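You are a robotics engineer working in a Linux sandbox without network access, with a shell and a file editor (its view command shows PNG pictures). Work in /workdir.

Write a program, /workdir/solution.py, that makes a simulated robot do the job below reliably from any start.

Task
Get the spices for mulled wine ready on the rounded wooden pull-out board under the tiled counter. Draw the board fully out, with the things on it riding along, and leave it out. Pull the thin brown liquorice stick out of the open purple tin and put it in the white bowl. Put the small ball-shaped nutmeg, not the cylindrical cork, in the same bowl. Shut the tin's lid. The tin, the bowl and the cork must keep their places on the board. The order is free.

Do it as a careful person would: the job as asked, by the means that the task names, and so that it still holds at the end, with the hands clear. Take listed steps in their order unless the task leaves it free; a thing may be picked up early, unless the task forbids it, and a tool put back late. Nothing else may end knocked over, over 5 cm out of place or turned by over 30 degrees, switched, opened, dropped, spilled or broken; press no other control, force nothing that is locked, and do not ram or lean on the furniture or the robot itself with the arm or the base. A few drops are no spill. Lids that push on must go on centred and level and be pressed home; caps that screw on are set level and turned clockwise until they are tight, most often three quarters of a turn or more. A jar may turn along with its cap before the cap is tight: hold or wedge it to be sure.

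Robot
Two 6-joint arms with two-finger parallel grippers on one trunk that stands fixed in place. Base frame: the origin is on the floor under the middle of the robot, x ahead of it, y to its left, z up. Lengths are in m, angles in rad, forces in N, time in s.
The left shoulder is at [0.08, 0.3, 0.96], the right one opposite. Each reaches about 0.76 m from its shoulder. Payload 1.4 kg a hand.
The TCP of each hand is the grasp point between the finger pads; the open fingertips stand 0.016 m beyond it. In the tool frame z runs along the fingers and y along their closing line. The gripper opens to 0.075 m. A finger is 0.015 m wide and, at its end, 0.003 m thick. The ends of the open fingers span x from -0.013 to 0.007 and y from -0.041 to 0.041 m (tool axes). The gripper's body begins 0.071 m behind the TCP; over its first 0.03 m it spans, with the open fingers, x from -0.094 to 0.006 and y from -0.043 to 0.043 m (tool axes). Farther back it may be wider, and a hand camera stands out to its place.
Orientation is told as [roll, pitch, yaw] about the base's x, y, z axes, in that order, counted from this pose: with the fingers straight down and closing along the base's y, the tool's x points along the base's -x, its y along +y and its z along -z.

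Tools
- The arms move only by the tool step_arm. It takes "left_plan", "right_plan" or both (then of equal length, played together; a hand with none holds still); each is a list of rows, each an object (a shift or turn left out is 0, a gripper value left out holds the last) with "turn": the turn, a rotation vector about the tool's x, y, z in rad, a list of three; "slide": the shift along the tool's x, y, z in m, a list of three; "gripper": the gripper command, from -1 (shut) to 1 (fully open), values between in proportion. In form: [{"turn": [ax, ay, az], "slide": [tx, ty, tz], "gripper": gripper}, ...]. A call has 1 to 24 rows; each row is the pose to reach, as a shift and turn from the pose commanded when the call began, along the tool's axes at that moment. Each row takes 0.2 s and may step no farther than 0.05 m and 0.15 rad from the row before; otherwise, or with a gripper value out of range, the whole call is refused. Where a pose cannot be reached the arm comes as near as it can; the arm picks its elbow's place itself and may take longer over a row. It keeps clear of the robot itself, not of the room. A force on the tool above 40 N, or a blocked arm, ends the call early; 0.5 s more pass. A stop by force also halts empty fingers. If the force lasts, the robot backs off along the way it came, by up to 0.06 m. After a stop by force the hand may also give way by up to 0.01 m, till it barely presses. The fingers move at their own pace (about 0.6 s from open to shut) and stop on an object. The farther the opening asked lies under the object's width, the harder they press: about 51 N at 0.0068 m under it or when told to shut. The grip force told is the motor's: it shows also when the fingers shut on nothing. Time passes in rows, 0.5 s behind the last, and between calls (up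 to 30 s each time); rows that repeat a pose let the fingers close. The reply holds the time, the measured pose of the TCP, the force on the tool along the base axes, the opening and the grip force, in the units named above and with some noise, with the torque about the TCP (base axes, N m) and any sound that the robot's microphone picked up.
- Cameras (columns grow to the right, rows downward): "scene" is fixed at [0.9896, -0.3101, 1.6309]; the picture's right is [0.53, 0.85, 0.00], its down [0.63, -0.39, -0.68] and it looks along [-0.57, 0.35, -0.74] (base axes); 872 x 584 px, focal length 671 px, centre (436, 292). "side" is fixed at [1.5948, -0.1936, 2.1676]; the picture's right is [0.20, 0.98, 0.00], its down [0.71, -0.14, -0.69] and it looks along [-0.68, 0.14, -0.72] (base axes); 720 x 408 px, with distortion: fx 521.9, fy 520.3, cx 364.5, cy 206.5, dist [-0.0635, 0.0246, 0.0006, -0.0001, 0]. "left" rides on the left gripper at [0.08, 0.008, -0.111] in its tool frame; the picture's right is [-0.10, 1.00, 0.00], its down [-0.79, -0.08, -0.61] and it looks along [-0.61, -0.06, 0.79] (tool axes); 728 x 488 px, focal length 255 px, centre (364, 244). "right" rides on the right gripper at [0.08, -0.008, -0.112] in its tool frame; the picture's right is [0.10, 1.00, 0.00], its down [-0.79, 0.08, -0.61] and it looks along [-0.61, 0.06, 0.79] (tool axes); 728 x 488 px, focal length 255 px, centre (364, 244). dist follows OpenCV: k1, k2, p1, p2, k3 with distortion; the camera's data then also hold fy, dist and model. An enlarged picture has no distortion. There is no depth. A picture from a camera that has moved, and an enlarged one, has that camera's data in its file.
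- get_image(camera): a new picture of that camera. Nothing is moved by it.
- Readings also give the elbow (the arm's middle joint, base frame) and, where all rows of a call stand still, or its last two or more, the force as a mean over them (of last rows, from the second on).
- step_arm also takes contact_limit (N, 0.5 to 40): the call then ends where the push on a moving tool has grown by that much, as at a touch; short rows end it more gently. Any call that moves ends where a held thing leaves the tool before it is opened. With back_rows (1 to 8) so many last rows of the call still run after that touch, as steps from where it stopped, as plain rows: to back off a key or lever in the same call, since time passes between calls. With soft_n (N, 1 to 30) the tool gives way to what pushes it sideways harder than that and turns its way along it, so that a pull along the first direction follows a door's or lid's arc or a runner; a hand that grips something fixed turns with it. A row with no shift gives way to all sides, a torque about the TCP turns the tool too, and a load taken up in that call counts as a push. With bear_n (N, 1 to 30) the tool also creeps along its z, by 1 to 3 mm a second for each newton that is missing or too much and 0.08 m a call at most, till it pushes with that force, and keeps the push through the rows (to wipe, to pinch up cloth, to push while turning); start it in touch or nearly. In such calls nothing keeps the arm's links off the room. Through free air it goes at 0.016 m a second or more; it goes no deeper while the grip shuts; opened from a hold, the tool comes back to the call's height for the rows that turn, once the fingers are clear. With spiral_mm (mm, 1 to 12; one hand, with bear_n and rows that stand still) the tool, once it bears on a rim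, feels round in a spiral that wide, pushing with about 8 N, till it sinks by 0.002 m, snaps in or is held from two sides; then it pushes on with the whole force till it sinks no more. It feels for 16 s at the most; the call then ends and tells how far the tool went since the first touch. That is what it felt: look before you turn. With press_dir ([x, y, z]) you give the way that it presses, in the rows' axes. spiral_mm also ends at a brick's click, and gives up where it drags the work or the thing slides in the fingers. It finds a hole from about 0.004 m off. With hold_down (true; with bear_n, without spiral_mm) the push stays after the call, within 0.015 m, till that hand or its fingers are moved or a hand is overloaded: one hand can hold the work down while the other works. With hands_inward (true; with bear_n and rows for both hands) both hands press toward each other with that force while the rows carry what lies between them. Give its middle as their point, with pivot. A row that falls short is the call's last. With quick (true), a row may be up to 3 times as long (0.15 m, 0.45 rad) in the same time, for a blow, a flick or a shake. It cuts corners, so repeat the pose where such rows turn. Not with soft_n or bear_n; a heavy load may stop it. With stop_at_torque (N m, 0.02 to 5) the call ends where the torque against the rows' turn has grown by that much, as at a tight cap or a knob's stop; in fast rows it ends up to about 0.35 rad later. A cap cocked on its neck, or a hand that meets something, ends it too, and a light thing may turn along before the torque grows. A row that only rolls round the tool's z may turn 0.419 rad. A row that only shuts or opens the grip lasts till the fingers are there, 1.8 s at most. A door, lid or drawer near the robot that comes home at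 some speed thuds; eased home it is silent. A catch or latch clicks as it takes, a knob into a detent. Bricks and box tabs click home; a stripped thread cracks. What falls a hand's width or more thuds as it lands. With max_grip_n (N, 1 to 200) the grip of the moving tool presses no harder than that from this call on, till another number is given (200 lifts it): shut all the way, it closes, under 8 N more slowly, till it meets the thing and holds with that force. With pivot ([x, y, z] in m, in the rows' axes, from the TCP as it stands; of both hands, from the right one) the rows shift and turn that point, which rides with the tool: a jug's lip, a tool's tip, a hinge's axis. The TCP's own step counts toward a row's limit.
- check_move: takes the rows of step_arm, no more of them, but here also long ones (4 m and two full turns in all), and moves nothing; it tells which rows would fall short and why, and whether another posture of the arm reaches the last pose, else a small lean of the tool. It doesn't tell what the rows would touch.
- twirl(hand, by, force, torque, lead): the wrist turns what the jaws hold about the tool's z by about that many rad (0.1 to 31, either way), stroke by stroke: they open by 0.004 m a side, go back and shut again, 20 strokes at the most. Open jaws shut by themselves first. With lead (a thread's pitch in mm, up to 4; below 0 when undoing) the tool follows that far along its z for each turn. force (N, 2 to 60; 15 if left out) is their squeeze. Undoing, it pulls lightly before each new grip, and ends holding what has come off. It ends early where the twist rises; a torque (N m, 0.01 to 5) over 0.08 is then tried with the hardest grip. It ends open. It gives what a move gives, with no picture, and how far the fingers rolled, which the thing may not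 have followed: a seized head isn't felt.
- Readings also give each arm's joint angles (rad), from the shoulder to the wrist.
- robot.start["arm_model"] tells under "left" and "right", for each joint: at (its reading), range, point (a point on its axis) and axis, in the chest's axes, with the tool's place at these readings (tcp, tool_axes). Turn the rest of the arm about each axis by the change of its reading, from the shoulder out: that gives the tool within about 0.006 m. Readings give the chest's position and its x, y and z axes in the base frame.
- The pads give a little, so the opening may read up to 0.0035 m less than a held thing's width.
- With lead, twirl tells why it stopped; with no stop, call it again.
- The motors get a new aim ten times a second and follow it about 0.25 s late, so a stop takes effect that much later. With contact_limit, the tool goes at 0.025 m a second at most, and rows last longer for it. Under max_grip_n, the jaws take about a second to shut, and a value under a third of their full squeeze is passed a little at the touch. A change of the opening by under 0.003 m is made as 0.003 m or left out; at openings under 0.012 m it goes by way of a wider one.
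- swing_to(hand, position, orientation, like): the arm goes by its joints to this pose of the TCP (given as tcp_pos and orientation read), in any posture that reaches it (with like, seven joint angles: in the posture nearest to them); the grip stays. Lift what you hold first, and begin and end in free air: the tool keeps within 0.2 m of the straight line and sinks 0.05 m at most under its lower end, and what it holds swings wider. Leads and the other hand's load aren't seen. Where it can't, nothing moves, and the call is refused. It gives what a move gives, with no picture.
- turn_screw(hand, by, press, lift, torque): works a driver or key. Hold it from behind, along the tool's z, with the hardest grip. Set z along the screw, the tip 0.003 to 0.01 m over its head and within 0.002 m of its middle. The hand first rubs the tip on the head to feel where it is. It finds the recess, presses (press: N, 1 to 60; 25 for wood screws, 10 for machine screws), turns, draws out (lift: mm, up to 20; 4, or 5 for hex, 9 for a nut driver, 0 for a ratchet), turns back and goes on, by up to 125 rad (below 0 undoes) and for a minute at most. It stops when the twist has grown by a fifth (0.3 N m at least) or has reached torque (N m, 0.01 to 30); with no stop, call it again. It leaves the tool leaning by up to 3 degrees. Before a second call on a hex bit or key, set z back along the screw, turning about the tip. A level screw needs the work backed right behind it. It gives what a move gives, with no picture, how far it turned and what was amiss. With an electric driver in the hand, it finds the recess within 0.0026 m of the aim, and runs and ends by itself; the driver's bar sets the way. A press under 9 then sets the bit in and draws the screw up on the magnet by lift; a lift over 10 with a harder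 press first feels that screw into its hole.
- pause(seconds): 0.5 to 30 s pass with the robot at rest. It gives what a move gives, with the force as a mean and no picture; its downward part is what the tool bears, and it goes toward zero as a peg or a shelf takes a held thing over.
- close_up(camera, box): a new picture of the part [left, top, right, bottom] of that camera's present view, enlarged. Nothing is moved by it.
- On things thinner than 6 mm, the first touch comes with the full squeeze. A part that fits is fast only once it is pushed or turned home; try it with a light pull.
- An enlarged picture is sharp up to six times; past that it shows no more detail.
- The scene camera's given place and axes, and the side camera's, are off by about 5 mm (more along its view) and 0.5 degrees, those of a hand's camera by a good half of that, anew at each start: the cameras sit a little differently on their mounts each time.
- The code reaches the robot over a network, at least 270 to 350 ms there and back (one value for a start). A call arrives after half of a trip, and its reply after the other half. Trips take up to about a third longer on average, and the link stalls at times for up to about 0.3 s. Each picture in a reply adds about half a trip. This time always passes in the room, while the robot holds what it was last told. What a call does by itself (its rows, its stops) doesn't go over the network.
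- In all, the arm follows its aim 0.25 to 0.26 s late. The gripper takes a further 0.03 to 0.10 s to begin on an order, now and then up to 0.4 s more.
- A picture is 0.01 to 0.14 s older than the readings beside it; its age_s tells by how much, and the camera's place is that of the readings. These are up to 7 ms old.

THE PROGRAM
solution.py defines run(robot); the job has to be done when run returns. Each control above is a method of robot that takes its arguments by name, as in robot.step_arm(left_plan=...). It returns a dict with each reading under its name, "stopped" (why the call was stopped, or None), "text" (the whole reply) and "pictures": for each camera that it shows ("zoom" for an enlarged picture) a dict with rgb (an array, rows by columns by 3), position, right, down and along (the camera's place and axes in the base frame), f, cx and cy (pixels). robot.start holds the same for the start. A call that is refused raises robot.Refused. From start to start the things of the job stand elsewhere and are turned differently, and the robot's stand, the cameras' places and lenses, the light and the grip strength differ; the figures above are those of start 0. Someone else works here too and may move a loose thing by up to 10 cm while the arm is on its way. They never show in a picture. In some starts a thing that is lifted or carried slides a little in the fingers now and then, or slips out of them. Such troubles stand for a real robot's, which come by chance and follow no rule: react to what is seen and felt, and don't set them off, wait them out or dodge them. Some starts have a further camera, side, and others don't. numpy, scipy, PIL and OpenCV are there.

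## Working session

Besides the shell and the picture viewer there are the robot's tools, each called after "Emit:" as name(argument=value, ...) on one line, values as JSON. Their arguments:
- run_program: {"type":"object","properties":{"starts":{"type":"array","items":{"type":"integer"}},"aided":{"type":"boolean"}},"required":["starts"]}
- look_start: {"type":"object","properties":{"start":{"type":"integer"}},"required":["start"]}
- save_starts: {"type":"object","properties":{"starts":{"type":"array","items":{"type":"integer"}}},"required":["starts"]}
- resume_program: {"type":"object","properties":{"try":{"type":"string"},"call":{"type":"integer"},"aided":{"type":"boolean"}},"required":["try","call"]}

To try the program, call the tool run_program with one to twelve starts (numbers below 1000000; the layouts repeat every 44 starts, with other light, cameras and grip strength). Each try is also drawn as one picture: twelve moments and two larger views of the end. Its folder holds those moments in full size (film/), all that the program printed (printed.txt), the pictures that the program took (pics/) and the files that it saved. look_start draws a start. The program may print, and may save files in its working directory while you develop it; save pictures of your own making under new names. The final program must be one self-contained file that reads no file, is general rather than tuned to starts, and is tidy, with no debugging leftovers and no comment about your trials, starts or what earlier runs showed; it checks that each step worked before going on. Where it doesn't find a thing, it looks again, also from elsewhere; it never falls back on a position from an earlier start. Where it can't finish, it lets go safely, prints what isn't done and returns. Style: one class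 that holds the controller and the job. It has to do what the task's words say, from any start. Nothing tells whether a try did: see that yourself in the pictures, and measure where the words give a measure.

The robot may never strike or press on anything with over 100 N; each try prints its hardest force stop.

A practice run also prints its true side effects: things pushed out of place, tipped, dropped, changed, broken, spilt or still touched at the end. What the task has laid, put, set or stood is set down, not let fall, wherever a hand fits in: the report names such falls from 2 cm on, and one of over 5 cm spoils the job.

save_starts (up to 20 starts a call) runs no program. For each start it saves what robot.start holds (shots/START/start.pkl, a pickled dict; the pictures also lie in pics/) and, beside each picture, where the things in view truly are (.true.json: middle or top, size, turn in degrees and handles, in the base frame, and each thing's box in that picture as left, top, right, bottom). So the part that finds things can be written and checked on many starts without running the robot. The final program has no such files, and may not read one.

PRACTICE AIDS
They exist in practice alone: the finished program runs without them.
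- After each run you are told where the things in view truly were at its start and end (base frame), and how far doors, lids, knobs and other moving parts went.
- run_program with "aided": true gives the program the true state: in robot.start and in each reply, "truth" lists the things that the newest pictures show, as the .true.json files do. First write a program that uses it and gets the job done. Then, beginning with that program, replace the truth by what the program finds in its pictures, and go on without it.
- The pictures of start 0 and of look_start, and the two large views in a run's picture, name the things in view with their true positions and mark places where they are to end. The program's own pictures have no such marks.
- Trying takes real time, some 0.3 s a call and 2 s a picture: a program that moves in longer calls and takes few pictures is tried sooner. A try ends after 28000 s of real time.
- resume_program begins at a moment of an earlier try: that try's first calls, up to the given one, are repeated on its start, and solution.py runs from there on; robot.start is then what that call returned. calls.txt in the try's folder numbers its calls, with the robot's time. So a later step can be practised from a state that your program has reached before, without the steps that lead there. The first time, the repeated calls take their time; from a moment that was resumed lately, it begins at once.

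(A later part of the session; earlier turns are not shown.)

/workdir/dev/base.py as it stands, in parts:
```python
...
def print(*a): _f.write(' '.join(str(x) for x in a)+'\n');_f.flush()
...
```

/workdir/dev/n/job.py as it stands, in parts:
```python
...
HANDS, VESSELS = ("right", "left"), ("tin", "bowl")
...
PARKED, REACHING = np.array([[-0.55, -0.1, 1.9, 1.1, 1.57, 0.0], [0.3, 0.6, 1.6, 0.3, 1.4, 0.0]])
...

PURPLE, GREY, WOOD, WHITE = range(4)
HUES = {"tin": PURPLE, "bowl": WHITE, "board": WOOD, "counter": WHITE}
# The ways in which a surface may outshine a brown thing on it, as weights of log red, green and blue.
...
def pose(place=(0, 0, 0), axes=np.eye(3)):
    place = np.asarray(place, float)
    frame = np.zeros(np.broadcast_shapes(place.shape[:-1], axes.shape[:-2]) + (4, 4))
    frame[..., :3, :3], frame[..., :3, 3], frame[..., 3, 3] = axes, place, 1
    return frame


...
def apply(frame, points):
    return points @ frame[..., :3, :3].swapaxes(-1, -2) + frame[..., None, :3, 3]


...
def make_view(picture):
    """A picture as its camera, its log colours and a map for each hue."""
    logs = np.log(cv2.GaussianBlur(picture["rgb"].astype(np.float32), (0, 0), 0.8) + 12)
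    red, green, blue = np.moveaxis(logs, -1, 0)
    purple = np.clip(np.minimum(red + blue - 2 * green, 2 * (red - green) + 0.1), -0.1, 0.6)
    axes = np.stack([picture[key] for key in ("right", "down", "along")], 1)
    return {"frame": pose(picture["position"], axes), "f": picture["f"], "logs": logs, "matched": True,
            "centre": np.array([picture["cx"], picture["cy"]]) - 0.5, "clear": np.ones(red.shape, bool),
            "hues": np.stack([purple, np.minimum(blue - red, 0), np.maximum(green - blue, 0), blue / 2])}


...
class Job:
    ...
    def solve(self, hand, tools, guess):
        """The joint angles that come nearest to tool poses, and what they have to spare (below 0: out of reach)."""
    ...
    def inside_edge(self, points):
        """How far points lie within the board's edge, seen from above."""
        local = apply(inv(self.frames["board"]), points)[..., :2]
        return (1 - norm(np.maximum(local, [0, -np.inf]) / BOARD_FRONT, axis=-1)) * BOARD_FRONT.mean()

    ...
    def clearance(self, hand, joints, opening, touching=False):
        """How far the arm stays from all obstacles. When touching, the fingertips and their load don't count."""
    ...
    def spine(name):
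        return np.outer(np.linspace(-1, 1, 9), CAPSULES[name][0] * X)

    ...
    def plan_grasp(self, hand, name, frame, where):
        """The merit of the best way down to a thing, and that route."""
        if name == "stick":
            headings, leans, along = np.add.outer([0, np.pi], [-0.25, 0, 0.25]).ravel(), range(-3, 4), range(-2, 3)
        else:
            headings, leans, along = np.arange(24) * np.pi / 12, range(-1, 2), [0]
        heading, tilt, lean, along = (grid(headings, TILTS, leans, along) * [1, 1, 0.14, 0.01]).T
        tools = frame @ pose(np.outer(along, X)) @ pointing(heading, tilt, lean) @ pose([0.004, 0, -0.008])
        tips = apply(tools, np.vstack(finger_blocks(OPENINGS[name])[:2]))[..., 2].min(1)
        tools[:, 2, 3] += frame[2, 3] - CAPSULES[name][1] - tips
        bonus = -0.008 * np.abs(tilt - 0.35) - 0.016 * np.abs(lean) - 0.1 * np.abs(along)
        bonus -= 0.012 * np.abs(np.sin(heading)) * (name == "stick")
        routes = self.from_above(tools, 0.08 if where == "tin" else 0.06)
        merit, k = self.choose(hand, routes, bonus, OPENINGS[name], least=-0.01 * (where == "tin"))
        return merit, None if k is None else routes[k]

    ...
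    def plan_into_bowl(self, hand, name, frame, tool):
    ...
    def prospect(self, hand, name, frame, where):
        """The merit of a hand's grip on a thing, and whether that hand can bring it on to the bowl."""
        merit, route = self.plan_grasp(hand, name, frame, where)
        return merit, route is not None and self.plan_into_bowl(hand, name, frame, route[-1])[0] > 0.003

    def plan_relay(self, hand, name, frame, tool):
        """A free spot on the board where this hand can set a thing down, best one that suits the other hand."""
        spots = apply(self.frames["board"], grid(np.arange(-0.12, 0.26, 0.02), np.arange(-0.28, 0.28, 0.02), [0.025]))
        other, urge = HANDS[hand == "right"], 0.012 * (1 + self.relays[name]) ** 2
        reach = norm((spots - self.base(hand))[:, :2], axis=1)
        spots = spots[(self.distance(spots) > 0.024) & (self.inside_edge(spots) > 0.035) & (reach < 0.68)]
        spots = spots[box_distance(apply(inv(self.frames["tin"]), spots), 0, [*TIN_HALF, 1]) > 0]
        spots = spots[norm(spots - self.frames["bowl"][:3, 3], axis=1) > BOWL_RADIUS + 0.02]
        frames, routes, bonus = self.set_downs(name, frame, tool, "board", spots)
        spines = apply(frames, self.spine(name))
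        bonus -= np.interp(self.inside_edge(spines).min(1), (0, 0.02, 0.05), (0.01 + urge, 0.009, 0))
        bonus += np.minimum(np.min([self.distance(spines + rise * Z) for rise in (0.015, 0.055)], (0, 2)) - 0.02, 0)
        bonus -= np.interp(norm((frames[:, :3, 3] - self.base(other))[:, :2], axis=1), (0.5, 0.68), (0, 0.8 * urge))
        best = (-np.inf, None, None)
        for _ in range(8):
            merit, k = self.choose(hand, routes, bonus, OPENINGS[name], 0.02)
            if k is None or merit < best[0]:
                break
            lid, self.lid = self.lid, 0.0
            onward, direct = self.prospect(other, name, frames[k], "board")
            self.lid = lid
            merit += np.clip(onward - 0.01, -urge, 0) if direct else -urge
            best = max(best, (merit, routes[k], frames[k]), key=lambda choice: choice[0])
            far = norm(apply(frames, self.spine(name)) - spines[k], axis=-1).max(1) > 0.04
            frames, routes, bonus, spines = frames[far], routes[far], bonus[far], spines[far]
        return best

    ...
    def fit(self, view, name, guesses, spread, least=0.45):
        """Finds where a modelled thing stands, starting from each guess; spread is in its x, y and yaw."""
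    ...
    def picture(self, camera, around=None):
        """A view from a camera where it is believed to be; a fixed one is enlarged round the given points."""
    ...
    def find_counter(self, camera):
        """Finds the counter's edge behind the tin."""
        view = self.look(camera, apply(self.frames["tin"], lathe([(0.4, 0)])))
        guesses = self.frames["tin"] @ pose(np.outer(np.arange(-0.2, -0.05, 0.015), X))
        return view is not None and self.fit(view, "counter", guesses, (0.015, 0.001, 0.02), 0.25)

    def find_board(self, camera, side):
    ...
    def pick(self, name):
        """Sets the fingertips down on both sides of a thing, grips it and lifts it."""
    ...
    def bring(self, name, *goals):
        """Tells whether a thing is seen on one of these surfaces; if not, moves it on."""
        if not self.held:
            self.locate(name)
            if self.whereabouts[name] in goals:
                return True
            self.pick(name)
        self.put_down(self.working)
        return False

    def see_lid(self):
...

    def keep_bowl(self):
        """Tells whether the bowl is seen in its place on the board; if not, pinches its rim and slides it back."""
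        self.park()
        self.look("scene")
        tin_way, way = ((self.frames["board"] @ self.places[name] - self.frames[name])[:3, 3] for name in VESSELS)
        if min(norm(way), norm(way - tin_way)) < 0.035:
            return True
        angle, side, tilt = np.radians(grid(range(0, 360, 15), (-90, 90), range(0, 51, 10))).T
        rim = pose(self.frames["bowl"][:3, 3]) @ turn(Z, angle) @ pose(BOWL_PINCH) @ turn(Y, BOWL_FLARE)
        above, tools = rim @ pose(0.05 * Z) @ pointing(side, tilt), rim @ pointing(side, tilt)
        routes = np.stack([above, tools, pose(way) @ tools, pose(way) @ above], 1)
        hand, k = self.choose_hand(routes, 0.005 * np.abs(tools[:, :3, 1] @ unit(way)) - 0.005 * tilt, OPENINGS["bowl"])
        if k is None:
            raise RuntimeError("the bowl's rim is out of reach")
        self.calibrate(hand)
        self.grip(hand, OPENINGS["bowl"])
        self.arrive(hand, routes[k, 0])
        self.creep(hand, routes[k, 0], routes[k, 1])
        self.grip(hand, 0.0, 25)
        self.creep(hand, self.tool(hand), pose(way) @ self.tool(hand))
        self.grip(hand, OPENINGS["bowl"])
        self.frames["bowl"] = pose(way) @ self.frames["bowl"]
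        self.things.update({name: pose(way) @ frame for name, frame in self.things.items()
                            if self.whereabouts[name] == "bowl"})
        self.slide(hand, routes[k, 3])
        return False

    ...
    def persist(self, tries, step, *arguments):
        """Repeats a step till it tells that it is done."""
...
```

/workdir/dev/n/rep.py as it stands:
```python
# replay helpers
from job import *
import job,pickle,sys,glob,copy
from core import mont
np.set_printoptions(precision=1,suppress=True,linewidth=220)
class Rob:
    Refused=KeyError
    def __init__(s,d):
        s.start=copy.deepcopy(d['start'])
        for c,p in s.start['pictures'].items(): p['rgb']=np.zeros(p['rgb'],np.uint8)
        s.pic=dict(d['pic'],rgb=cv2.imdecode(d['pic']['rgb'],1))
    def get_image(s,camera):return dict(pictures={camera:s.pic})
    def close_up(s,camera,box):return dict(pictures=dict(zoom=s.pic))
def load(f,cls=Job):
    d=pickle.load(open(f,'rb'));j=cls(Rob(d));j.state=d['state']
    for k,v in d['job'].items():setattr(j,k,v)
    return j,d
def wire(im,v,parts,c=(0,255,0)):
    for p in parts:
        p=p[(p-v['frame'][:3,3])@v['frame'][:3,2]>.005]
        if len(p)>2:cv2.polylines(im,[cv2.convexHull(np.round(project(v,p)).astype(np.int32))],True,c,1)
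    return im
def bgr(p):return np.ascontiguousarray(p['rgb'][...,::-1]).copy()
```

```bash
cd /workdir/dev/n; export OMP_NUM_THREADS=1 OPENBLAS_NUM_THREADS=1; python3 - <<'E'
s=open('job.py').read()
def rp(a,b):
    global s
    assert s.count(a)==1,a
    s=s.replace(a,b)
rp('''PURPLE, GREY, WOOD, WHITE = range(4)
HUES = {"tin": PURPLE, "bowl": WHITE, "board": WOOD, "counter": WHITE}''','''PURPLE, GREY, WOOD, WHITE, TILED = range(5)
HUES = {"tin": PURPLE, "bowl": WHITE, "board": WOOD, "counter": TILED}''')
rp('''    axes = np.stack([picture[key] for key in ("right", "down", "along")], 1)
''','''    wood = np.maximum(green - blue, 0)
    axes = np.stack([picture[key] for key in ("right", "down", "along")], 1)
''')
rp('''np.minimum(blue - red, 0), np.maximum(green - blue, 0), blue / 2])}''','''np.minimum(blue - red, 0), wood, blue / 2, blue / 8 - 0.7 * wood])}''')
rp('''        guesses = self.frames["tin"] @ pose(np.outer(np.arange(-0.2, -0.05, 0.015), X))
        return view is not None and self.fit(view, "counter", guesses, (0.015, 0.001, 0.02), 0.25)
''','''        guesses = self.frames["tin"] @ pose(np.outer(np.arange(-0.2, -0.07, 0.03), X))
        return view is not None and self.fit(view, "counter", guesses, (0.02, 0.001, 0.02))
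''')
rp('''OPENINGS[name], least=-0.01 * (where == "tin"))''','''OPENINGS[name], least=-0.01)''')
rp('''            onward, direct = self.prospect(other, name, frames[k], "board")
            self.lid = lid
            merit += np.clip(onward - 0.01, -urge, 0) if direct else -urge
''','''            onward, direct = self.prospect(other, name, frames[k], "board")
            if not direct or onward < 0.01 - urge:
                again = np.clip(self.plan_grasp(hand, name, frames[k], "board")[0], -0.04, 0.01) - urge
                onward = max(onward, again) if direct else again
            self.lid = lid
            merit += min(onward - 0.01, 0)
''')
open('job.py','w').write(s)
E
cat > ev15.py <<'E'
# every relay of the left hand under the old and the new planner
from rep import *
import time,job_v13
seen=set()
for pat in sys.argv[1:]:
  for r in sorted(glob.glob('/workdir/runs/'+pat)):
    fs=sorted(glob.glob(r+'/v*.pkl'));last=None
    for f in fs:
        d=pickle.load(open(f,'rb'));J=d['job']
        if 'hover' in d['caller'] and 'stick' in J['things'] and J['whereabouts']['stick']=='tin':last=f
        if 'put_down' in d['caller']:break
    if not last or d['job']['held'][0]!='stick':continue
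    hand=d['job']['working'];o=[]
    for k,c in(('old',job_v13.Job),('new',Job)):
        j,e=load(last,c);fr=j.things.pop('stick');j.held=d['job']['held'];tool=fr@inv(j.held[1]);j.error=d['job']['error']
        if j.plan_into_bowl(hand,'stick',fr,tool)[0]>(-.006 if hand=='right' else 0):break
        t=time.time();m,ro,g=j.plan_relay(hand,'stick',fr,tool);t=time.time()-t
        gap=j.clearance(hand,j.solve(hand,ro,REACHING)[0],.026,True).min();j.lid=0.;j.held=None
        p=[j.prospect(h,'stick',g,'board') for h in HANDS]
        o.append('%s: %.0f gap %.0f edge %.0f R %.0f%s L %.0f%s %.0fs'%(k,m*1e3,gap*1e3,1e3*j.inside_edge(apply(g,j.spine('stick'))).min(),p[0][0]*1e3,'d'*bool(p[0][1]),p[1][0]*1e3,'d'*bool(p[1][1]),t))
    if o:print(r[14:],*o,sep=' | ',flush=True)
E
time timeout 570 python3 ev15.py '059_*' '058_*' '052_*'
```

```text
059_start114 | old: 15 gap 30 edge 53 R 12d L 15 1s | new: 15 gap 30 edge 53 R 12d L 15 1s
059_start120 | old: 19 gap 23 edge 59 R 12d L 15 0s | new: 19 gap 23 edge 59 R 12d L 15 0s
059_start121 | old: 15 gap 29 edge 52 R 12d L 15 1s | new: 15 gap 29 edge 52 R 12d L 15 1s
059_start123 | old: -0 gap 21 edge 54 R -inf L 15d 6s | new: -0 gap 21 edge 54 R -71d L 15d 7s
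059_start129 | old: -2 gap 32 edge 54 R -inf L 15 5s | new: -2 gap 32 edge 54 R -inf L 15 6s
059_start78 | old: -0 gap 21 edge 50 R 1d L 15 5s | new: -0 gap 21 edge 50 R 1d L 15 6s
059_start79 | old: -0 gap 25 edge 54 R -inf L 15d 5s | new: -0 gap 25 edge 54 R -80d L 15d 7s
059_start80 | old: 16 gap 20 edge 38 R 15d L 15 1s | new: 16 gap 20 edge 38 R 15d L 15 1s
059_start85 | old: -2 gap 32 edge 54 R -inf L 15 6s | new: -2 gap 32 edge 54 R -inf L 15 8s
058_start200 | old: 6 gap 20 edge 51 R 5d L 15 5s | new: 6 gap 20 edge 51 R 5d L 15 6s
058_start203 | old: 20 gap 22 edge 52 R 15d L 15 0s | new: 20 gap 22 edge 52 R 15d L 15 0s
058_start76 | old: 20 gap 23 edge 51 R 14d L 15 1s | new: 20 gap 23 edge 51 R 14d L 15 1s
058_start77 | old: 18 gap 22 edge 52 R 13d L 14 0s | new: 18 gap 22 edge 52 R 13d L 14 0s
058_start79 | old: -1 gap 29 edge 54 R -inf L 15d 6s | new: -1 gap 29 edge 54 R -inf L 15d 7s
058_start81 | old: 13 gap 22 edge 184 R 11d L -5 2s | new: 13 gap 22 edge 184 R 11d L -5 3s
058_start83 | old: 13 gap 19 edge 47 R 13d L 13d 1s | new: 13 gap 19 edge 47 R 13d L 13d 1s
058_start85 | old: -2 gap 32 edge 54 R -inf L 15d 5s | new: -2 gap 32 edge 54 R -inf L 15d 6s
052_start106 | old: 15 gap 23 edge 47 R 14d L 13 0s | new: 15 gap 23 edge 47 R 14d L 13 0s
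052_start111 | old: 16 gap 23 edge 55 R 10d L 15 0s | new: 16 gap 23 edge 55 R 10d L 15 0s
052_start112 | old: 4 gap 20 edge 60 R 4d L 15 5s | new: 4 gap 20 edge 60 R 4d L 15 6s
052_start113 | old: -2 gap 32 edge 54 R -inf L 15 4s | new: -2 gap 32 edge 54 R -inf L 15 5s
052_start114 | old: 15 gap 20 edge 59 R 13d L 13 1s | new: 15 gap 20 edge 59 R 13d L 13 1s
052_start117 | old: 20 gap 20 edge 58 R 15d L 15 0s | new: 20 gap 20 edge 58 R 15d L 15 1s
052_start118 | old: -2 gap 32 edge 54 R -inf L 15 4s | new: -2 gap 32 edge 54 R -inf L 15 5s
052_start119 | old: 17 gap 21 edge 55 R 10d L 15 0s | new: 17 gap 21 edge 55 R 10d L 15 0s
052_start150 | old: 14 gap 22 edge 46 R 14d L 13 0s | new: 14 gap 22 edge 46 R 14d L 13 0s
052_start152 | old: 20 gap 23 edge 50 R 15d L 15 1s | new: 20 gap 23 edge 50 R 15d L 15 1s
052_start68 | old: 2 gap 23 edge 67 R 1d L 14 6s | new: 2 gap 23 edge 67 R 1d L 14 6s
real	3m11.343s
user	3m8.912s
sys	0m0.768s
```

```bash
cd /workdir/dev/n; python3 - <<'E'
s=open('job.py').read()
def rp(a,b):
    global s
    assert s.count(a)==1,a
    s=s.replace(a,b)
rp('''            if self.whereabouts[name] in goals:
                return True
            self.pick(name)
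''','''            if self.whereabouts[name] in goals:
                return True
            if self.bowl_way().any():
                self.persist(2, self.keep_bowl)
            self.pick(name)
''')
rp('''    def keep_bowl(self):
''','''    def bowl_way(self):
        """The shift that takes the bowl back to its place on the board; none while it stands about there."""
        tin_way, way = ((self.frames["board"] @ self.places[name] - self.frames[name])[:3, 3] for name in VESSELS)
        return way * (min(norm(way), norm(way - tin_way)) > 0.035)

    def keep_bowl(self):
''')
rp('''        tin_way, way = ((self.frames["board"] @ self.places[name] - self.frames[name])[:3, 3] for name in VESSELS)
        if min(norm(way), norm(way - tin_way)) < 0.035:
            return True
''','''        way = self.bowl_way()
        if not way.any():
            return True
''')
open('job.py','w').write(s)
E
awk 'length>120' job.py; cp job.py job_v14.py; cat lg.py; cat > /workdir/solution.py <<'E'
import sys; sys.path.insert(0, '/workdir/dev/n')
from wrap import run_mixed as run
E
```

```text
# short digest of run logs
import sys,glob,re
for pat in sys.argv[1:]:
  for r in sorted(glob.glob('/workdir/runs/'+pat),key=lambda p:(p.split('_')[0],int(p.split('start')[-1]))):
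    L=open(r+'/log.txt').read().split('\n');o=[]
    for l in L:
        t=l[10:].strip();n=l[:3].strip()
        if t.startswith('press'):
            m=re.match(r'press (\d+) d \[(.*?)\] tips (\S+)',t);o.append('p%s(%s,dz%s)'%(m[1],m[3],m[2].split()[-1]))
        elif t.startswith('> pick'):o.append('| '+t[7:10])
        elif t.startswith('grip') and ' 0.000 ->' in t:o.append(t[5].upper()+'%.0f'%(1e3*float(t.split()[4])))
        elif t.startswith('relay'):o.append(t.replace(' ',''))
        elif t.startswith('lid#'):o.append('lid'+'/'.join(t.split()[1:]))
        elif t.startswith(('PRINT','WRONG','Traceback')):o.append('**%s %s**'%(n,t.replace('PRINT ','')[:70]))
        elif t.startswith('!!') and 'None' not in t:o.append('**%s %s**'%(n,t[:60]))
        elif 'thud' in t:o.append('thud')
        elif 'NOMATCH' in t:o.append('nomatch@'+n)
        elif t.startswith('rec') and ' NO ' in t and 'unseen' not in t:o.append('no-%s@%s'%(t[4:7],n))
    print(r.split('/')[-1],L[-2][4:9],' '.join(o))
```

Emit:
run_program(starts=[123,121,18,83,43,122,124,125,126,127,128,130], aided=true)

```text
start 123: the program ran to its end; ended at 397 s after 217 calls; force stops 0; side effects: none; picture: runs/060_start123/film.png
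truly, at the start (base frame, m): pull-out board middle [0.834, 0.179, 0.786], slid to 0.05 (shut 0.0, open 0.2); liquorice root middle [0.552, 0.176, 0.809], turned -45.0 degrees; soup bowl middle [0.593, -0.019, 0.83], turned 39.0 degrees; nutmeg middle [0.51, 0.073, 0.809], turned -135.0 degrees; sweet tin lid middle [0.501, 0.125, 0.918], turned to 110.0 degrees (shut 0.0, open 110.0); sweet tin middle [0.556, 0.18, 0.832], turned 135.0 degrees
truly, at the end (base frame, m): pull-out board middle [0.728, 0.073, 0.786], slid to 0.1999 (shut 0.0, open 0.2); liquorice root middle [0.487, -0.119, 0.816], turned -70.0 degrees; soup bowl middle [0.487, -0.125, 0.83], turned 39.0 degrees; nutmeg middle [0.509, -0.127, 0.813], turned -52.0 degrees; sweet tin lid middle [0.451, 0.074, 0.868], turned to -0.0 degrees (shut 0.0, open 110.0); spark button middle [0.226, 0.841, 0.916], slid to -0.0 (shut 0.0, open 0.004); sweet tin middle [0.45, 0.074, 0.832], turned 135.0 degrees
truly, parts that move: pull-out board slides from 0 (shut) to 200 (open) mm: 50 at the start, 50 to 200 on the way, 199.9 at the end; sweet tin lid turns from 0 (shut) to 110 (open) degrees: 110 at the start, -0 to 110 on the way, -0 at the end; spark button slides from 0 (shut) to 4 (open) mm: -0 at the start, -0 to -0 on the way, -0 at the end
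cameras scene side
Done.

start 121: the program ran to its end; ended at 339 s after 187 calls; force stops 0; side effects: none; picture: runs/060_start121/film.png
truly, at the start (base frame, m): pull-out board middle [0.869, 0.215, 0.786], slid to 0.05 (shut 0.0, open 0.2); liquorice root middle [0.69, 0.109, 0.809], turned -45.0 degrees; soup bowl middle [0.729, -0.05, 0.83], turned -45.0 degrees; nutmeg middle [0.588, 0.174, 0.809], turned -61.0 degrees; sweet tin lid middle [0.639, 0.058, 0.918], turned to 110.0 degrees (shut 0.0, open 110.0); sweet tin middle [0.694, 0.112, 0.832], turned 135.0 degrees
truly, at the end (base frame, m): pull-out board middle [0.763, 0.109, 0.786], slid to 0.1999 (shut 0.0, open 0.2); liquorice root middle [0.629, -0.172, 0.82], turned 174.0 degrees; soup bowl middle [0.623, -0.156, 0.83], turned -45.0 degrees; nutmeg middle [0.64, -0.158, 0.813], turned -70.0 degrees; sweet tin lid middle [0.588, 0.007, 0.868], turned to -0.0 degrees (shut 0.0, open 110.0); spark button middle [0.262, 0.877, 0.916], slid to -0.0 (shut 0.0, open 0.004)
truly, parts that move: pull-out board slides from 0 (shut) to 200 (open) mm: 50 at the start, 50 to 200 on the way, 199.9 at the end; sweet tin lid turns from 0 (shut) to 110 (open) degrees: 110 at the start, -0 to 110 on the way, -0 at the end; spark button slides from 0 (shut) to 4 (open) mm: -0 at the start, -0 to -0 on the way, -0 at the end
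cameras scene side
Done.

start 18: the program ran to its end; ended at 882 s after 512 calls; force stops 0; side effects: none; picture: runs/060_start18/film.png
truly, at the start (base frame, m): pull-out board middle [0.905, 0.038, 0.786], slid to 0.05 (shut 0.0, open 0.2); liquorice root middle [0.712, 0.005, 0.809], turned -45.0 degrees; soup bowl middle [0.771, -0.221, 0.83], turned 158.0 degrees; nutmeg middle [0.642, -0.038, 0.809], turned -29.0 degrees; sweet tin lid middle [0.661, -0.046, 0.918], turned to 110.0 degrees (shut 0.0, open 110.0); spark button middle [0.297, 0.7, 0.916], slid to -0.0 (shut 0.0, open 0.004); sweet tin middle [0.716, 0.008, 0.832], turned 135.0 degrees; fridge door middle [0.339, 0.474, 0.481], turned to 0.0 degrees (shut 0.0, open 100.0)
truly, at the end (base frame, m): pull-out board middle [0.799, -0.068, 0.786], slid to 0.1997 (shut 0.0, open 0.2); liquorice root middle [0.477, -0.017, 0.805], turned -113.0 degrees; soup bowl middle [0.665, -0.326, 0.83], turned 158.0 degrees; nutmeg middle [0.666, -0.328, 0.813], turned -87.0 degrees; sweet tin lid middle [0.605, -0.094, 0.868], turned to -0.0 degrees (shut 0.0, open 110.0); spark button middle [0.297, 0.7, 0.916], slid to -0.0 (shut 0.0, open 0.004); small burner knob middle [0.365, 0.768, 0.917], turned to 0.0 degrees (shut 0.0, open 160.0); big burner knob middle [0.414, 0.817, 0.917], turned to 0.0 degrees (shut 0.0, open 160.0)
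truly, parts that move: pull-out board slides from 0 (shut) to 200 (open) mm: 50 at the start, 50 to 200 on the way, 199.7 at the end; sweet tin lid turns from 0 (shut) to 110 (open) degrees: 110 at the start, -0 to 110 on the way, -0 at the end; spark button slides from 0 (shut) to 4 (open) mm: -0 at the start, -0 to -0 on the way, -0 at the end; fridge door turns from 0 (shut) to 100 (open) degrees: 0 at the start, 0 to 0 on the way, 0 at the end; small burner knob turns from 0 (shut) to 160 (open) degrees: 0 at the start, 0 to 0 on the way, 0 at the end; big burner knob turns from 0 (shut) to 160 (open) degrees: 0 at the start, 0 to 0 on the way, 0 at the end
cameras scene side
Not done: stick in the bowl; stick set down there, not let fall

start 83: the program ran to its end; ended at 308 s after 178 calls; force stops 0; side effects: none; picture: runs/060_start83/film.png
truly, at the start (base frame, m): pull-out board middle [0.834, 0.179, 0.786], slid to 0.05 (shut 0.0, open 0.2); liquorice root middle [0.644, 0.149, 0.809], turned -45.0 degrees; soup bowl middle [0.62, -0.047, 0.83], turned -63.0 degrees; nutmeg middle [0.504, 0.117, 0.809], turned 120.0 degrees; sweet tin lid middle [0.593, 0.098, 0.918], turned to 110.0 degrees (shut 0.0, open 110.0); sweet tin middle [0.648, 0.153, 0.832], turned 135.0 degrees
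truly, at the end (base frame, m): pull-out board middle [0.728, 0.073, 0.786], slid to 0.1999 (shut 0.0, open 0.2); liquorice root middle [0.521, -0.142, 0.818], turned -4.0 degrees; soup bowl middle [0.514, -0.153, 0.83], turned -63.0 degrees; nutmeg middle [0.512, -0.16, 0.813], turned 133.0 degrees; sweet tin lid middle [0.543, 0.048, 0.868], turned to -0.0 degrees (shut 0.0, open 110.0); spark button middle [0.226, 0.841, 0.916], slid to -0.0 (shut 0.0, open 0.004)
truly, parts that move: pull-out board slides from 0 (shut) to 200 (open) mm: 50 at the start, 50 to 200 on the way, 199.9 at the end; sweet tin lid turns from 0 (shut) to 110 (open) degrees: 110 at the start, -0 to 110 on the way, -0 at the end; spark button slides from 0 (shut) to 4 (open) mm: -0 at the start, -0 to -0 on the way, -0 at the end
cameras scene side
Done.

start 43: the program ran to its end; ended at 260 s after 149 calls; force stops 0; side effects: none; picture: runs/060_start43/film.png
truly, at the start (base frame, m): pull-out board middle [0.799, 0.144, 0.786], slid to 0.05 (shut 0.0, open 0.2); liquorice root middle [0.528, 0.13, 0.809], turned -45.0 degrees; soup bowl middle [0.611, -0.075, 0.83], turned -44.0 degrees; nutmeg middle [0.479, 0.064, 0.809], turned -141.0 degrees; sweet tin lid middle [0.476, 0.079, 0.918], turned to 110.0 degrees (shut 0.0, open 110.0); sweet tin middle [0.531, 0.134, 0.832], turned 135.0 degrees; cork middle [0.722, -0.029, 0.821], turned -45.0 degrees
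truly, at the end (base frame, m): pull-out board middle [0.693, 0.038, 0.786], slid to 0.1999 (shut 0.0, open 0.2); liquorice root middle [0.499, -0.187, 0.817], turned -5.0 degrees; soup bowl middle [0.505, -0.182, 0.83], turned -44.0 degrees; nutmeg middle [0.502, -0.162, 0.813], turned 175.0 degrees; sweet tin lid middle [0.427, 0.03, 0.868], turned to -0.0 degrees (shut 0.0, open 110.0); spark button middle [0.191, 0.806, 0.916], slid to -0.0 (shut 0.0, open 0.004); small burner knob middle [0.259, 0.874, 0.917], turned to 0.0 degrees (shut 0.0, open 160.0)
truly, parts that move: pull-out board slides from 0 (shut) to 200 (open) mm: 50 at the start, 50 to 200 on the way, 199.9 at the end; sweet tin lid turns from 0 (shut) to 110 (open) degrees: 110 at the start, -0 to 110 on the way, -0 at the end; spark button slides from 0 (shut) to 4 (open) mm: -0 at the start, -0 to -0 on the way, -0 at the end; small burner knob turns from 0 (shut) to 160 (open) degrees: 0 at the start, 0 to 0 on the way, 0 at the end
cameras scene
Done.

start 122: the program ran to its end; ended at 390 s after 207 calls; force stops 0; side effects: none; picture: runs/060_start122/film.png
truly, at the start (base frame, m): pull-out board middle [0.905, 0.179, 0.786], slid to 0.05 (shut 0.0, open 0.2); liquorice root middle [0.659, 0.14, 0.809], turned -45.0 degrees; soup bowl middle [0.752, -0.081, 0.83], turned -128.0 degrees; nutmeg middle [0.588, 0.061, 0.809], turned 39.0 degrees; sweet tin lid middle [0.608, 0.089, 0.918], turned to 110.0 degrees (shut 0.0, open 110.0); sweet tin middle [0.663, 0.144, 0.832], turned 135.0 degrees
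truly, at the end (base frame, m): pull-out board middle [0.799, 0.073, 0.786], slid to 0.1999 (shut 0.0, open 0.2); liquorice root middle [0.641, -0.197, 0.818], turned 5.0 degrees; soup bowl middle [0.646, -0.187, 0.83], turned -128.0 degrees; nutmeg middle [0.658, -0.175, 0.813], turned 32.0 degrees; sweet tin lid middle [0.561, 0.039, 0.868], turned to -0.0 degrees (shut 0.0, open 110.0); spark button middle [0.297, 0.841, 0.916], slid to -0.0 (shut 0.0, open 0.004)
truly, parts that move: pull-out board slides from 0 (shut) to 200 (open) mm: 50 at the start, 50 to 200 on the way, 199.9 at the end; sweet tin lid turns from 0 (shut) to 110 (open) degrees: 110 at the start, -0 to 110 on the way, -0 at the end; spark button slides from 0 (shut) to 4 (open) mm: -0 at the start, -0 to -0 on the way, -0 at the end
cameras scene
Done.

start 124: the program ran to its end; ended at 310 s after 179 calls; force stops 0; side effects: none; picture: runs/060_start124/film.png
truly, at the start (base frame, m): pull-out board middle [0.834, 0.179, 0.786], slid to 0.05 (shut 0.0, open 0.2); liquorice root middle [0.644, 0.149, 0.809], turned -45.0 degrees; soup bowl middle [0.732, -0.047, 0.83], turned -45.0 degrees; nutmeg middle [0.576, 0.057, 0.809], turned -146.0 degrees; sweet tin lid middle [0.593, 0.098, 0.918], turned to 110.0 degrees (shut 0.0, open 110.0); sweet tin middle [0.648, 0.153, 0.832], turned 135.0 degrees
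truly, at the end (base frame, m): pull-out board middle [0.728, 0.073, 0.786], slid to 0.1999 (shut 0.0, open 0.2); liquorice root middle [0.621, -0.157, 0.816], turned -177.0 degrees; soup bowl middle [0.626, -0.153, 0.83], turned -45.0 degrees; nutmeg middle [0.64, -0.14, 0.813], turned -138.0 degrees; sweet tin lid middle [0.547, 0.051, 0.868], turned to -0.0 degrees (shut 0.0, open 110.0); spark button middle [0.226, 0.841, 0.916], slid to -0.0 (shut 0.0, open 0.004)
truly, parts that move: pull-out board slides from 0 (shut) to 200 (open) mm: 50 at the start, 50 to 200 on the way, 199.9 at the end; sweet tin lid turns from 0 (shut) to 110 (open) degrees: 110 at the start, -0 to 110 on the way, -0 at the end; spark button slides from 0 (shut) to 4 (open) mm: -0 at the start, -0 to -0 on the way, -0 at the end
cameras scene
Done.

start 125: the program ran to its end; ended at 254 s after 148 calls; force stops 0; side effects: none; picture: runs/060_start125/film.png
truly, at the start (base frame, m): pull-out board middle [0.799, 0.144, 0.786], slid to 0.05 (shut 0.0, open 0.2); liquorice root middle [0.526, 0.132, 0.809], turned -45.0 degrees; soup bowl middle [0.623, -0.104, 0.83], turned -45.0 degrees; nutmeg middle [0.479, 0.038, 0.809], turned 23.0 degrees; sweet tin lid middle [0.475, 0.08, 0.918], turned to 110.0 degrees (shut 0.0, open 110.0); sweet tin middle [0.53, 0.135, 0.832], turned 135.0 degrees; cork middle [0.721, -0.028, 0.821], turned -45.0 degrees
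truly, at the end (base frame, m): pull-out board middle [0.693, 0.038, 0.786], slid to 0.1999 (shut 0.0, open 0.2); liquorice root middle [0.517, -0.206, 0.818], turned -30.0 degrees; soup bowl middle [0.516, -0.209, 0.83], turned -45.0 degrees; nutmeg middle [0.505, -0.222, 0.813], turned 42.0 degrees; sweet tin lid middle [0.425, 0.031, 0.868], turned to -0.0 degrees (shut 0.0, open 110.0); spark button middle [0.191, 0.806, 0.916], slid to -0.0 (shut 0.0, open 0.004); sweet tin middle [0.425, 0.03, 0.832], turned 135.0 degrees
truly, parts that move: pull-out board slides from 0 (shut) to 200 (open) mm: 50 at the start, 50 to 200 on the way, 199.9 at the end; sweet tin lid turns from 0 (shut) to 110 (open) degrees: 110 at the start, -0 to 110 on the way, -0 at the end; spark button slides from 0 (shut) to 4 (open) mm: -0 at the start, -0 to -0 on the way, -0 at the end
cameras scene
Done.

start 126: the program ran to its end; ended at 242 s after 141 calls; force stops 0; side effects: none; picture: runs/060_start126/film.png
truly, at the start (base frame, m): pull-out board middle [0.799, 0.144, 0.786], slid to 0.05 (shut 0.0, open 0.2); liquorice root middle [0.598, 0.06, 0.809], turned -45.0 degrees; soup bowl middle [0.658, -0.122, 0.83], turned -126.0 degrees; nutmeg middle [0.566, -0.054, 0.809], turned -54.0 degrees; sweet tin lid middle [0.546, 0.009, 0.918], turned to 110.0 degrees (shut 0.0, open 110.0); sweet tin middle [0.601, 0.064, 0.832], turned 135.0 degrees; cork middle [0.792, -0.099, 0.821], turned -45.0 degrees
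truly, at the end (base frame, m): pull-out board middle [0.693, 0.038, 0.786], slid to 0.1999 (shut 0.0, open 0.2); liquorice root middle [0.543, -0.232, 0.817], turned -17.0 degrees; soup bowl middle [0.549, -0.229, 0.83], turned -126.0 degrees; nutmeg middle [0.561, -0.214, 0.813], turned -86.0 degrees; sweet tin lid middle [0.497, -0.041, 0.868], turned to -0.0 degrees (shut 0.0, open 110.0); spark button middle [0.191, 0.806, 0.916], slid to -0.0 (shut 0.0, open 0.004); small burner knob middle [0.259, 0.874, 0.917], turned to 0.0 degrees (shut 0.0, open 160.0)
truly, parts that move: pull-out board slides from 0 (shut) to 200 (open) mm: 50 at the start, 50 to 200 on the way, 199.9 at the end; sweet tin lid turns from 0 (shut) to 110 (open) degrees: 110 at the start, -0 to 110 on the way, -0 at the end; spark button slides from 0 (shut) to 4 (open) mm: -0 at the start, -0 to -0 on the way, -0 at the end; small burner knob turns from 0 (shut) to 160 (open) degrees: 0 at the start, 0 to 0 on the way, 0 at the end
cameras scene
Done.

start 127: the program ran to its end; ended at 300 s after 174 calls; force stops 0; side effects: none; picture: runs/060_start127/film.png
truly, at the start (base frame, m): pull-out board middle [0.834, 0.179, 0.786], slid to 0.05 (shut 0.0, open 0.2); liquorice root middle [0.644, 0.149, 0.809], turned -45.0 degrees; soup bowl middle [0.62, -0.047, 0.83], turned -63.0 degrees; nutmeg middle [0.504, 0.117, 0.809], turned 120.0 degrees; sweet tin lid middle [0.593, 0.098, 0.918], turned to 110.0 degrees (shut 0.0, open 110.0); sweet tin middle [0.648, 0.153, 0.832], turned 135.0 degrees
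truly, at the end (base frame, m): pull-out board middle [0.728, 0.073, 0.786], slid to 0.1999 (shut 0.0, open 0.2); liquorice root middle [0.525, -0.149, 0.818], turned -40.0 degrees; soup bowl middle [0.514, -0.153, 0.83], turned -63.0 degrees; nutmeg middle [0.508, -0.154, 0.813], turned 135.0 degrees; sweet tin lid middle [0.545, 0.048, 0.868], turned to -0.0 degrees (shut 0.0, open 110.0); spark button middle [0.226, 0.841, 0.916], slid to -0.0 (shut 0.0, open 0.004)
truly, parts that move: pull-out board slides from 0 (shut) to 200 (open) mm: 50 at the start, 50 to 200 on the way, 199.9 at the end; sweet tin lid turns from 0 (shut) to 110 (open) degrees: 110 at the start, -0 to 110 on the way, -0 at the end; spark button slides from 0 (shut) to 4 (open) mm: -0 at the start, -0 to -0 on the way, -0 at the end
cameras scene side
Done.

start 128: the program ran to its end; ended at 239 s after 143 calls; force stops 0; side effects: none; picture: runs/060_start128/film.png
truly, at the start (base frame, m): pull-out board middle [0.834, 0.109, 0.786], slid to 0.05 (shut 0.0, open 0.2); liquorice root middle [0.584, 0.074, 0.809], turned -45.0 degrees; soup bowl middle [0.663, -0.128, 0.83], turned 131.0 degrees; nutmeg middle [0.492, 0.019, 0.809], turned -40.0 degrees; sweet tin lid middle [0.533, 0.022, 0.918], turned to 110.0 degrees (shut 0.0, open 110.0); sweet tin middle [0.588, 0.077, 0.832], turned 135.0 degrees; cork middle [0.779, -0.086, 0.821], turned -45.0 degrees
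truly, at the end (base frame, m): pull-out board middle [0.728, 0.003, 0.786], slid to 0.1999 (shut 0.0, open 0.2); liquorice root middle [0.556, -0.232, 0.817], turned -13.0 degrees; soup bowl middle [0.556, -0.234, 0.83], turned 131.0 degrees; nutmeg middle [0.556, -0.252, 0.813], turned -100.0 degrees; sweet tin lid middle [0.483, -0.027, 0.868], turned to -0.0 degrees (shut 0.0, open 110.0); spark button middle [0.226, 0.771, 0.916], slid to -0.0 (shut 0.0, open 0.004); small burner knob middle [0.294, 0.839, 0.917], turned to 0.0 degrees (shut 0.0, open 160.0)
truly, parts that move: pull-out board slides from 0 (shut) to 200 (open) mm: 50 at the start, 50 to 200 on the way, 199.9 at the end; sweet tin lid turns from 0 (shut) to 110 (open) degrees: 110 at the start, -0 to 110 on the way, -0 at the end; spark button slides from 0 (shut) to 4 (open) mm: -0 at the start, -0 to -0 on the way, -0 at the end; small burner knob turns from 0 (shut) to 160 (open) degrees: 0 at the start, 0 to 0 on the way, 0 at the end
cameras scene side
Done.

start 130: the program ran to its end; ended at 378 s after 215 calls; force stops 0; side effects: none; picture: runs/060_start130/film.png
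truly, at the start (base frame, m): pull-out board middle [0.693, 0.179, 0.786], slid to 0.05 (shut 0.0, open 0.2); liquorice root middle [0.512, 0.158, 0.809], turned -45.0 degrees; soup bowl middle [0.564, -0.057, 0.83], turned -135.0 degrees; nutmeg middle [0.436, 0.06, 0.809], turned 31.0 degrees; sweet tin lid middle [0.461, 0.107, 0.918], turned to 110.0 degrees (shut 0.0, open 110.0); sweet tin middle [0.515, 0.162, 0.832], turned 135.0 degrees; cork middle [0.706, -0.001, 0.821], turned -45.0 degrees
truly, at the end (base frame, m): pull-out board middle [0.587, 0.073, 0.786], slid to 0.1999 (shut 0.0, open 0.2); liquorice root middle [0.47, -0.157, 0.819], turned -38.0 degrees; soup bowl middle [0.458, -0.163, 0.83], turned -135.0 degrees; nutmeg middle [0.454, -0.166, 0.813], turned 26.0 degrees; sweet tin lid middle [0.412, 0.057, 0.868], turned to -0.0 degrees (shut 0.0, open 110.0); sweet tin middle [0.411, 0.057, 0.832], turned 135.0 degrees
truly, parts that move: pull-out board slides from 0 (shut) to 200 (open) mm: 50 at the start, 50 to 200 on the way, 199.9 at the end; sweet tin lid turns from 0 (shut) to 110 (open) degrees: 110 at the start, -0 to 110 on the way, -0 at the end
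cameras scene side
the right hand doesn't hold the stick
Done.
```

```bash
cd /workdir/dev/n; python3 lg.py '060_*' | cut -c1-420; cd /workdir/runs; ls -d *_start18 *_start62 *_start106 *_start150; grep -vE 'look#|bowlplan left -inf|grip|press|miss|rec ' 060_start18/log.txt | cut -c1-100 | uniq -c | sed -n 1,75p
```

```text
060_start18 881.6 no-nut@9 R29 | sti no-sti@71 p2(810.0,dz-13.8) L9 relay15 lid110/110.0 R0 thud p3(870.8,dz-4.) lid0/-0.0 | nut p2(798.9,dz-6.8) R23 nomatch@135 no-sti@142 | sti p2(797.2,dz-16.2) L9 relay15 | sti p2(801.2,dz-3.9) R9 relay-103 | sti p2(801.1,dz-9.2) R9 relay-193 | sti p2(799.6,dz-6.5) R9 relay-311 | sti p2(799.2,dz-7.2) R9 relay-454 | sti p2(798.7,dz-6.7) R9 relay-623 | sti p2(797.6,dz-6.7) R9 relay-
060_start43 254.1 R30 | sti p2(801.4,dz-14.) R9 lid110/110.0 R0 thud p3(872.0,dz-3.8) lid0/-0.0 | nut p2(800.2,dz-5.5) R18 lid0/-0.0 **149 Done.**
060_start83 301.9 R30 | sti p2(802.3,dz-6.8) L9 relay13 lid110/110.0 R0 thud p3(872.5,dz-1.4) lid0/-0.0 | nut p2(799.0,dz-6.2) R24 no-sti@135 | sti p2(800.1,dz-11.1) R9 lid0/-0.0 **178 Done.**
060_start121 332.4 no-nut@10 no-nut@11 R30 | sti p2(804.0,dz-6.3) L9 relay17 lid110/110.0 R0 thud p3(873.8,dz-0.4) lid0/-0.0 | nut p2(799.6,dz-6.1) R22 no-sti@144 | sti p2(798.3,dz-4.8) R9 lid0/-0.0 **187 Done.**
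060_start122 378.3 R34 | sti p2(802.2,dz-7.1) L9 relay-2 lid110/110.0 R0 thud p3(876.5,dz-1.) lid0/-0.0 | nut p2(801.1,dz-8.2) R19 no-sti@134 | sti p2(797.6,dz-12.7) L9 relay13 | sti p2(800.3,dz-6.7) R9 lid0/-0.0 **207 Done.**
060_start123 391.3 R30 | sti p2(802.1,dz-8.5) L9 relay-0 lid110/110.0 R0 thud p3(868.3,dz-4.7) lid0/-0.0 | nut p2(798.8,dz-9.7) L18 no-sti@141 | sti p2(794.8,dz-11.) L9 relay-13 | sti p2(796.8,dz-13.4) R9 lid0/-0.0 **217 Done.**
060_start124 303.8 R30 | sti p2(801.7,dz-10.9) L9 relay16 lid110/110.0 R0 thud p3(870.2,dz-1.) lid0/-0.0 | nut p2(797.9,dz-9.3) R19 no-sti@135 | sti p2(796.9,dz-8.9) R9 lid0/-0.0 **179 Done.**
060_start125 247.8 R29 | sti p2(807.3,dz-5.7) R9 lid110/110.0 R0 thud p3(875.7,dz-2.3) lid0/-0.0 | nut p2(804.7,dz0.2) R18 lid0/-0.0 **148 Done.**
060_start126 236.4 no-nut@9 no-nut@17 R33 | sti no-nut@60 p2(799.2,dz-12.3) R9 nomatch@81 nomatch@86 lid110/110.0 no-nut@93 R0 thud p3(868.9,dz-7.1) lid0/-0.0 no-nut@106 | nut p2(801.2,dz-5.1) R18 lid0/-0.0 **141 Done.**
060_start127 294.4 R30 | sti p2(801.5,dz-7.4) L9 relay13 lid110/110.0 R0 thud p3(870.9,dz-1.7) lid0/-0.0 | nut p2(800.2,dz-5.1) R24 no-sti@132 | sti p2(799.9,dz-14.7) R9 lid0/-0.0 **174 Done.**
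060_start128 233.2 no-nut@9 R28 | sti p2(800.4,dz-8.7) R9 lid110/110.0 R0 thud p3(872.8,dz-3.2) lid0/-0.0 | nut p2(798.3,dz-10.5) R22 lid0/-0.0 **143 Done.**
060_start130 372.4 R31 | sti p2(803.2,dz-14.6) L9 relay20 lid110/110.0 R0 thud p3(871.2,dz-3.9) lid0/-0.0 | nut p2(795.8,dz-8.1) R19 no-sti@138 | sti p2(796.7,dz-9.9) R0 **157 the right hand doesn't hold the stick** no-sti@164 no-sti@165 no-sti@169 no-sti@172 no-sti@175 | sti p2(802.9,dz-4.3) L9 lid0/-0.0 **215 Done.**
013_start18
025_start18
033_start62
034_start62
035_start62
036_start62
037_start62
038_start62
039_start62
040_start62
041_start62
042_start62
043_start62
045_start106
052_start106
052_start150
055_start18
057_start18
060_start18
      1   8   5.0  > draw_board
      1  49  70.0   pull (np.float64(0.1569179672942863), True) room 0.148 F [17.3 13.3 -3. ]
      1  53  75.2   ride#11 [-107.2 -107.4    0. ] [-107.5 -114.3    0. ] 0.2
      1  53  75.2  > keep_bowl
      1  57  83.3  > locate stick
      1  58  83.3  > pick stick
      1  58  83.3   plan right stick tin -9 tilt 29
      1  58  83.3   bowlplan right 11
      1  58  83.3   plan left stick tin -0 tilt 48
      1  66 102.6   plan left stick tin -9 tilt 50
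      1  83 132.6  > put_down left
      1  83 132.6   bowlplan right 9
      1  83 132.6   relay 15
      1  92 149.8  > locate stick
      1  93 149.8  > shut_lid
      1  97 159.5   lid#21 110 110.0
      1 107 184.3   !! right None ['heard: thud'] F [-0.2 -0.3  2.7]
      1 108 186.5  > shut_lid
      1 112 194.8   lid#23 0 -0.0
      1 112 194.8  > locate nutmeg
      1 113 194.8  > pick nutmeg
      1 113 194.8   plan right nutmeg board 11 tilt 28
      1 113 194.8   bowlplan right 11
      1 113 194.8   plan left nutmeg board 3 tilt 57
      1 118 206.1   plan right nutmeg board 11 tilt 28
      1 120 210.4   plan right nutmeg board 12 tilt 21
      1 130 229.6  > put_down right
      1 130 229.6   bowlplan right 9
      1 140 248.8  > locate nutmeg
      1 141 248.8  > locate stick
      1 145 257.5  > pick stick
      1 145 257.5   plan right stick board 12 tilt 16
      1 145 257.5   bowlplan right -1
      1 145 257.5   plan left stick board 13 tilt 21
      1 150 269.4   plan left stick board 13 tilt 21
      1 153 275.0   plan left stick board 13 tilt 22
      1 167 298.9  > put_down left
      1 167 298.9   bowlplan right -1
      1 167 298.9   bowlplan right 5
      1 167 298.9   relay 15
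      1 176 315.2  > locate stick
      1 177 315.2  > pick stick
      1 177 315.2   plan right stick board 14 tilt 14
      1 177 315.2   bowlplan right -8
      1 177 315.2   plan left stick board 13 tilt 22
      1 185 333.6   plan right stick board 14 tilt 14
      1 197 355.7  > put_down right
      1 197 355.7   bowlplan right -8
      1 197 355.7   relay -103
      1 205 372.2  > locate stick
      1 206 372.2  > pick stick
      1 206 372.2   plan right stick board 14 tilt 14
      1 206 372.2   bowlplan right -inf
      1 206 372.2   plan left stick board 13 tilt 22
      1 207 375.2   plan right stick board 14 tilt 14
      1 219 395.6  > put_down right
      1 219 395.6   bowlplan right -inf
      1 219 395.6   relay -193
      1 227 408.5  > locate stick
      1 228 408.5  > pick stick
      1 228 408.5   plan right stick board 14 tilt 14
      1 228 408.5   bowlplan right -inf
      1 228 408.5   plan left stick board 13 tilt 22
      1 229 411.1   plan right stick board 14 tilt 14
      1 239 428.9  > put_down right
      1 239 428.9   bowlplan right -inf
      1 239 428.9   relay -311
      1 247 442.2  > locate stick
      1 248 442.2  > pick stick
      1 248 442.2   plan right stick board 14 tilt 14
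      1 248 442.2   bowlplan right -inf
      1 248 442.2   plan left stick board 13 tilt 22
      1 249 445.1   plan right stick board 14 tilt 14
      1 259 463.0  > put_down right
      1 259 463.0   bowlplan right -inf
```

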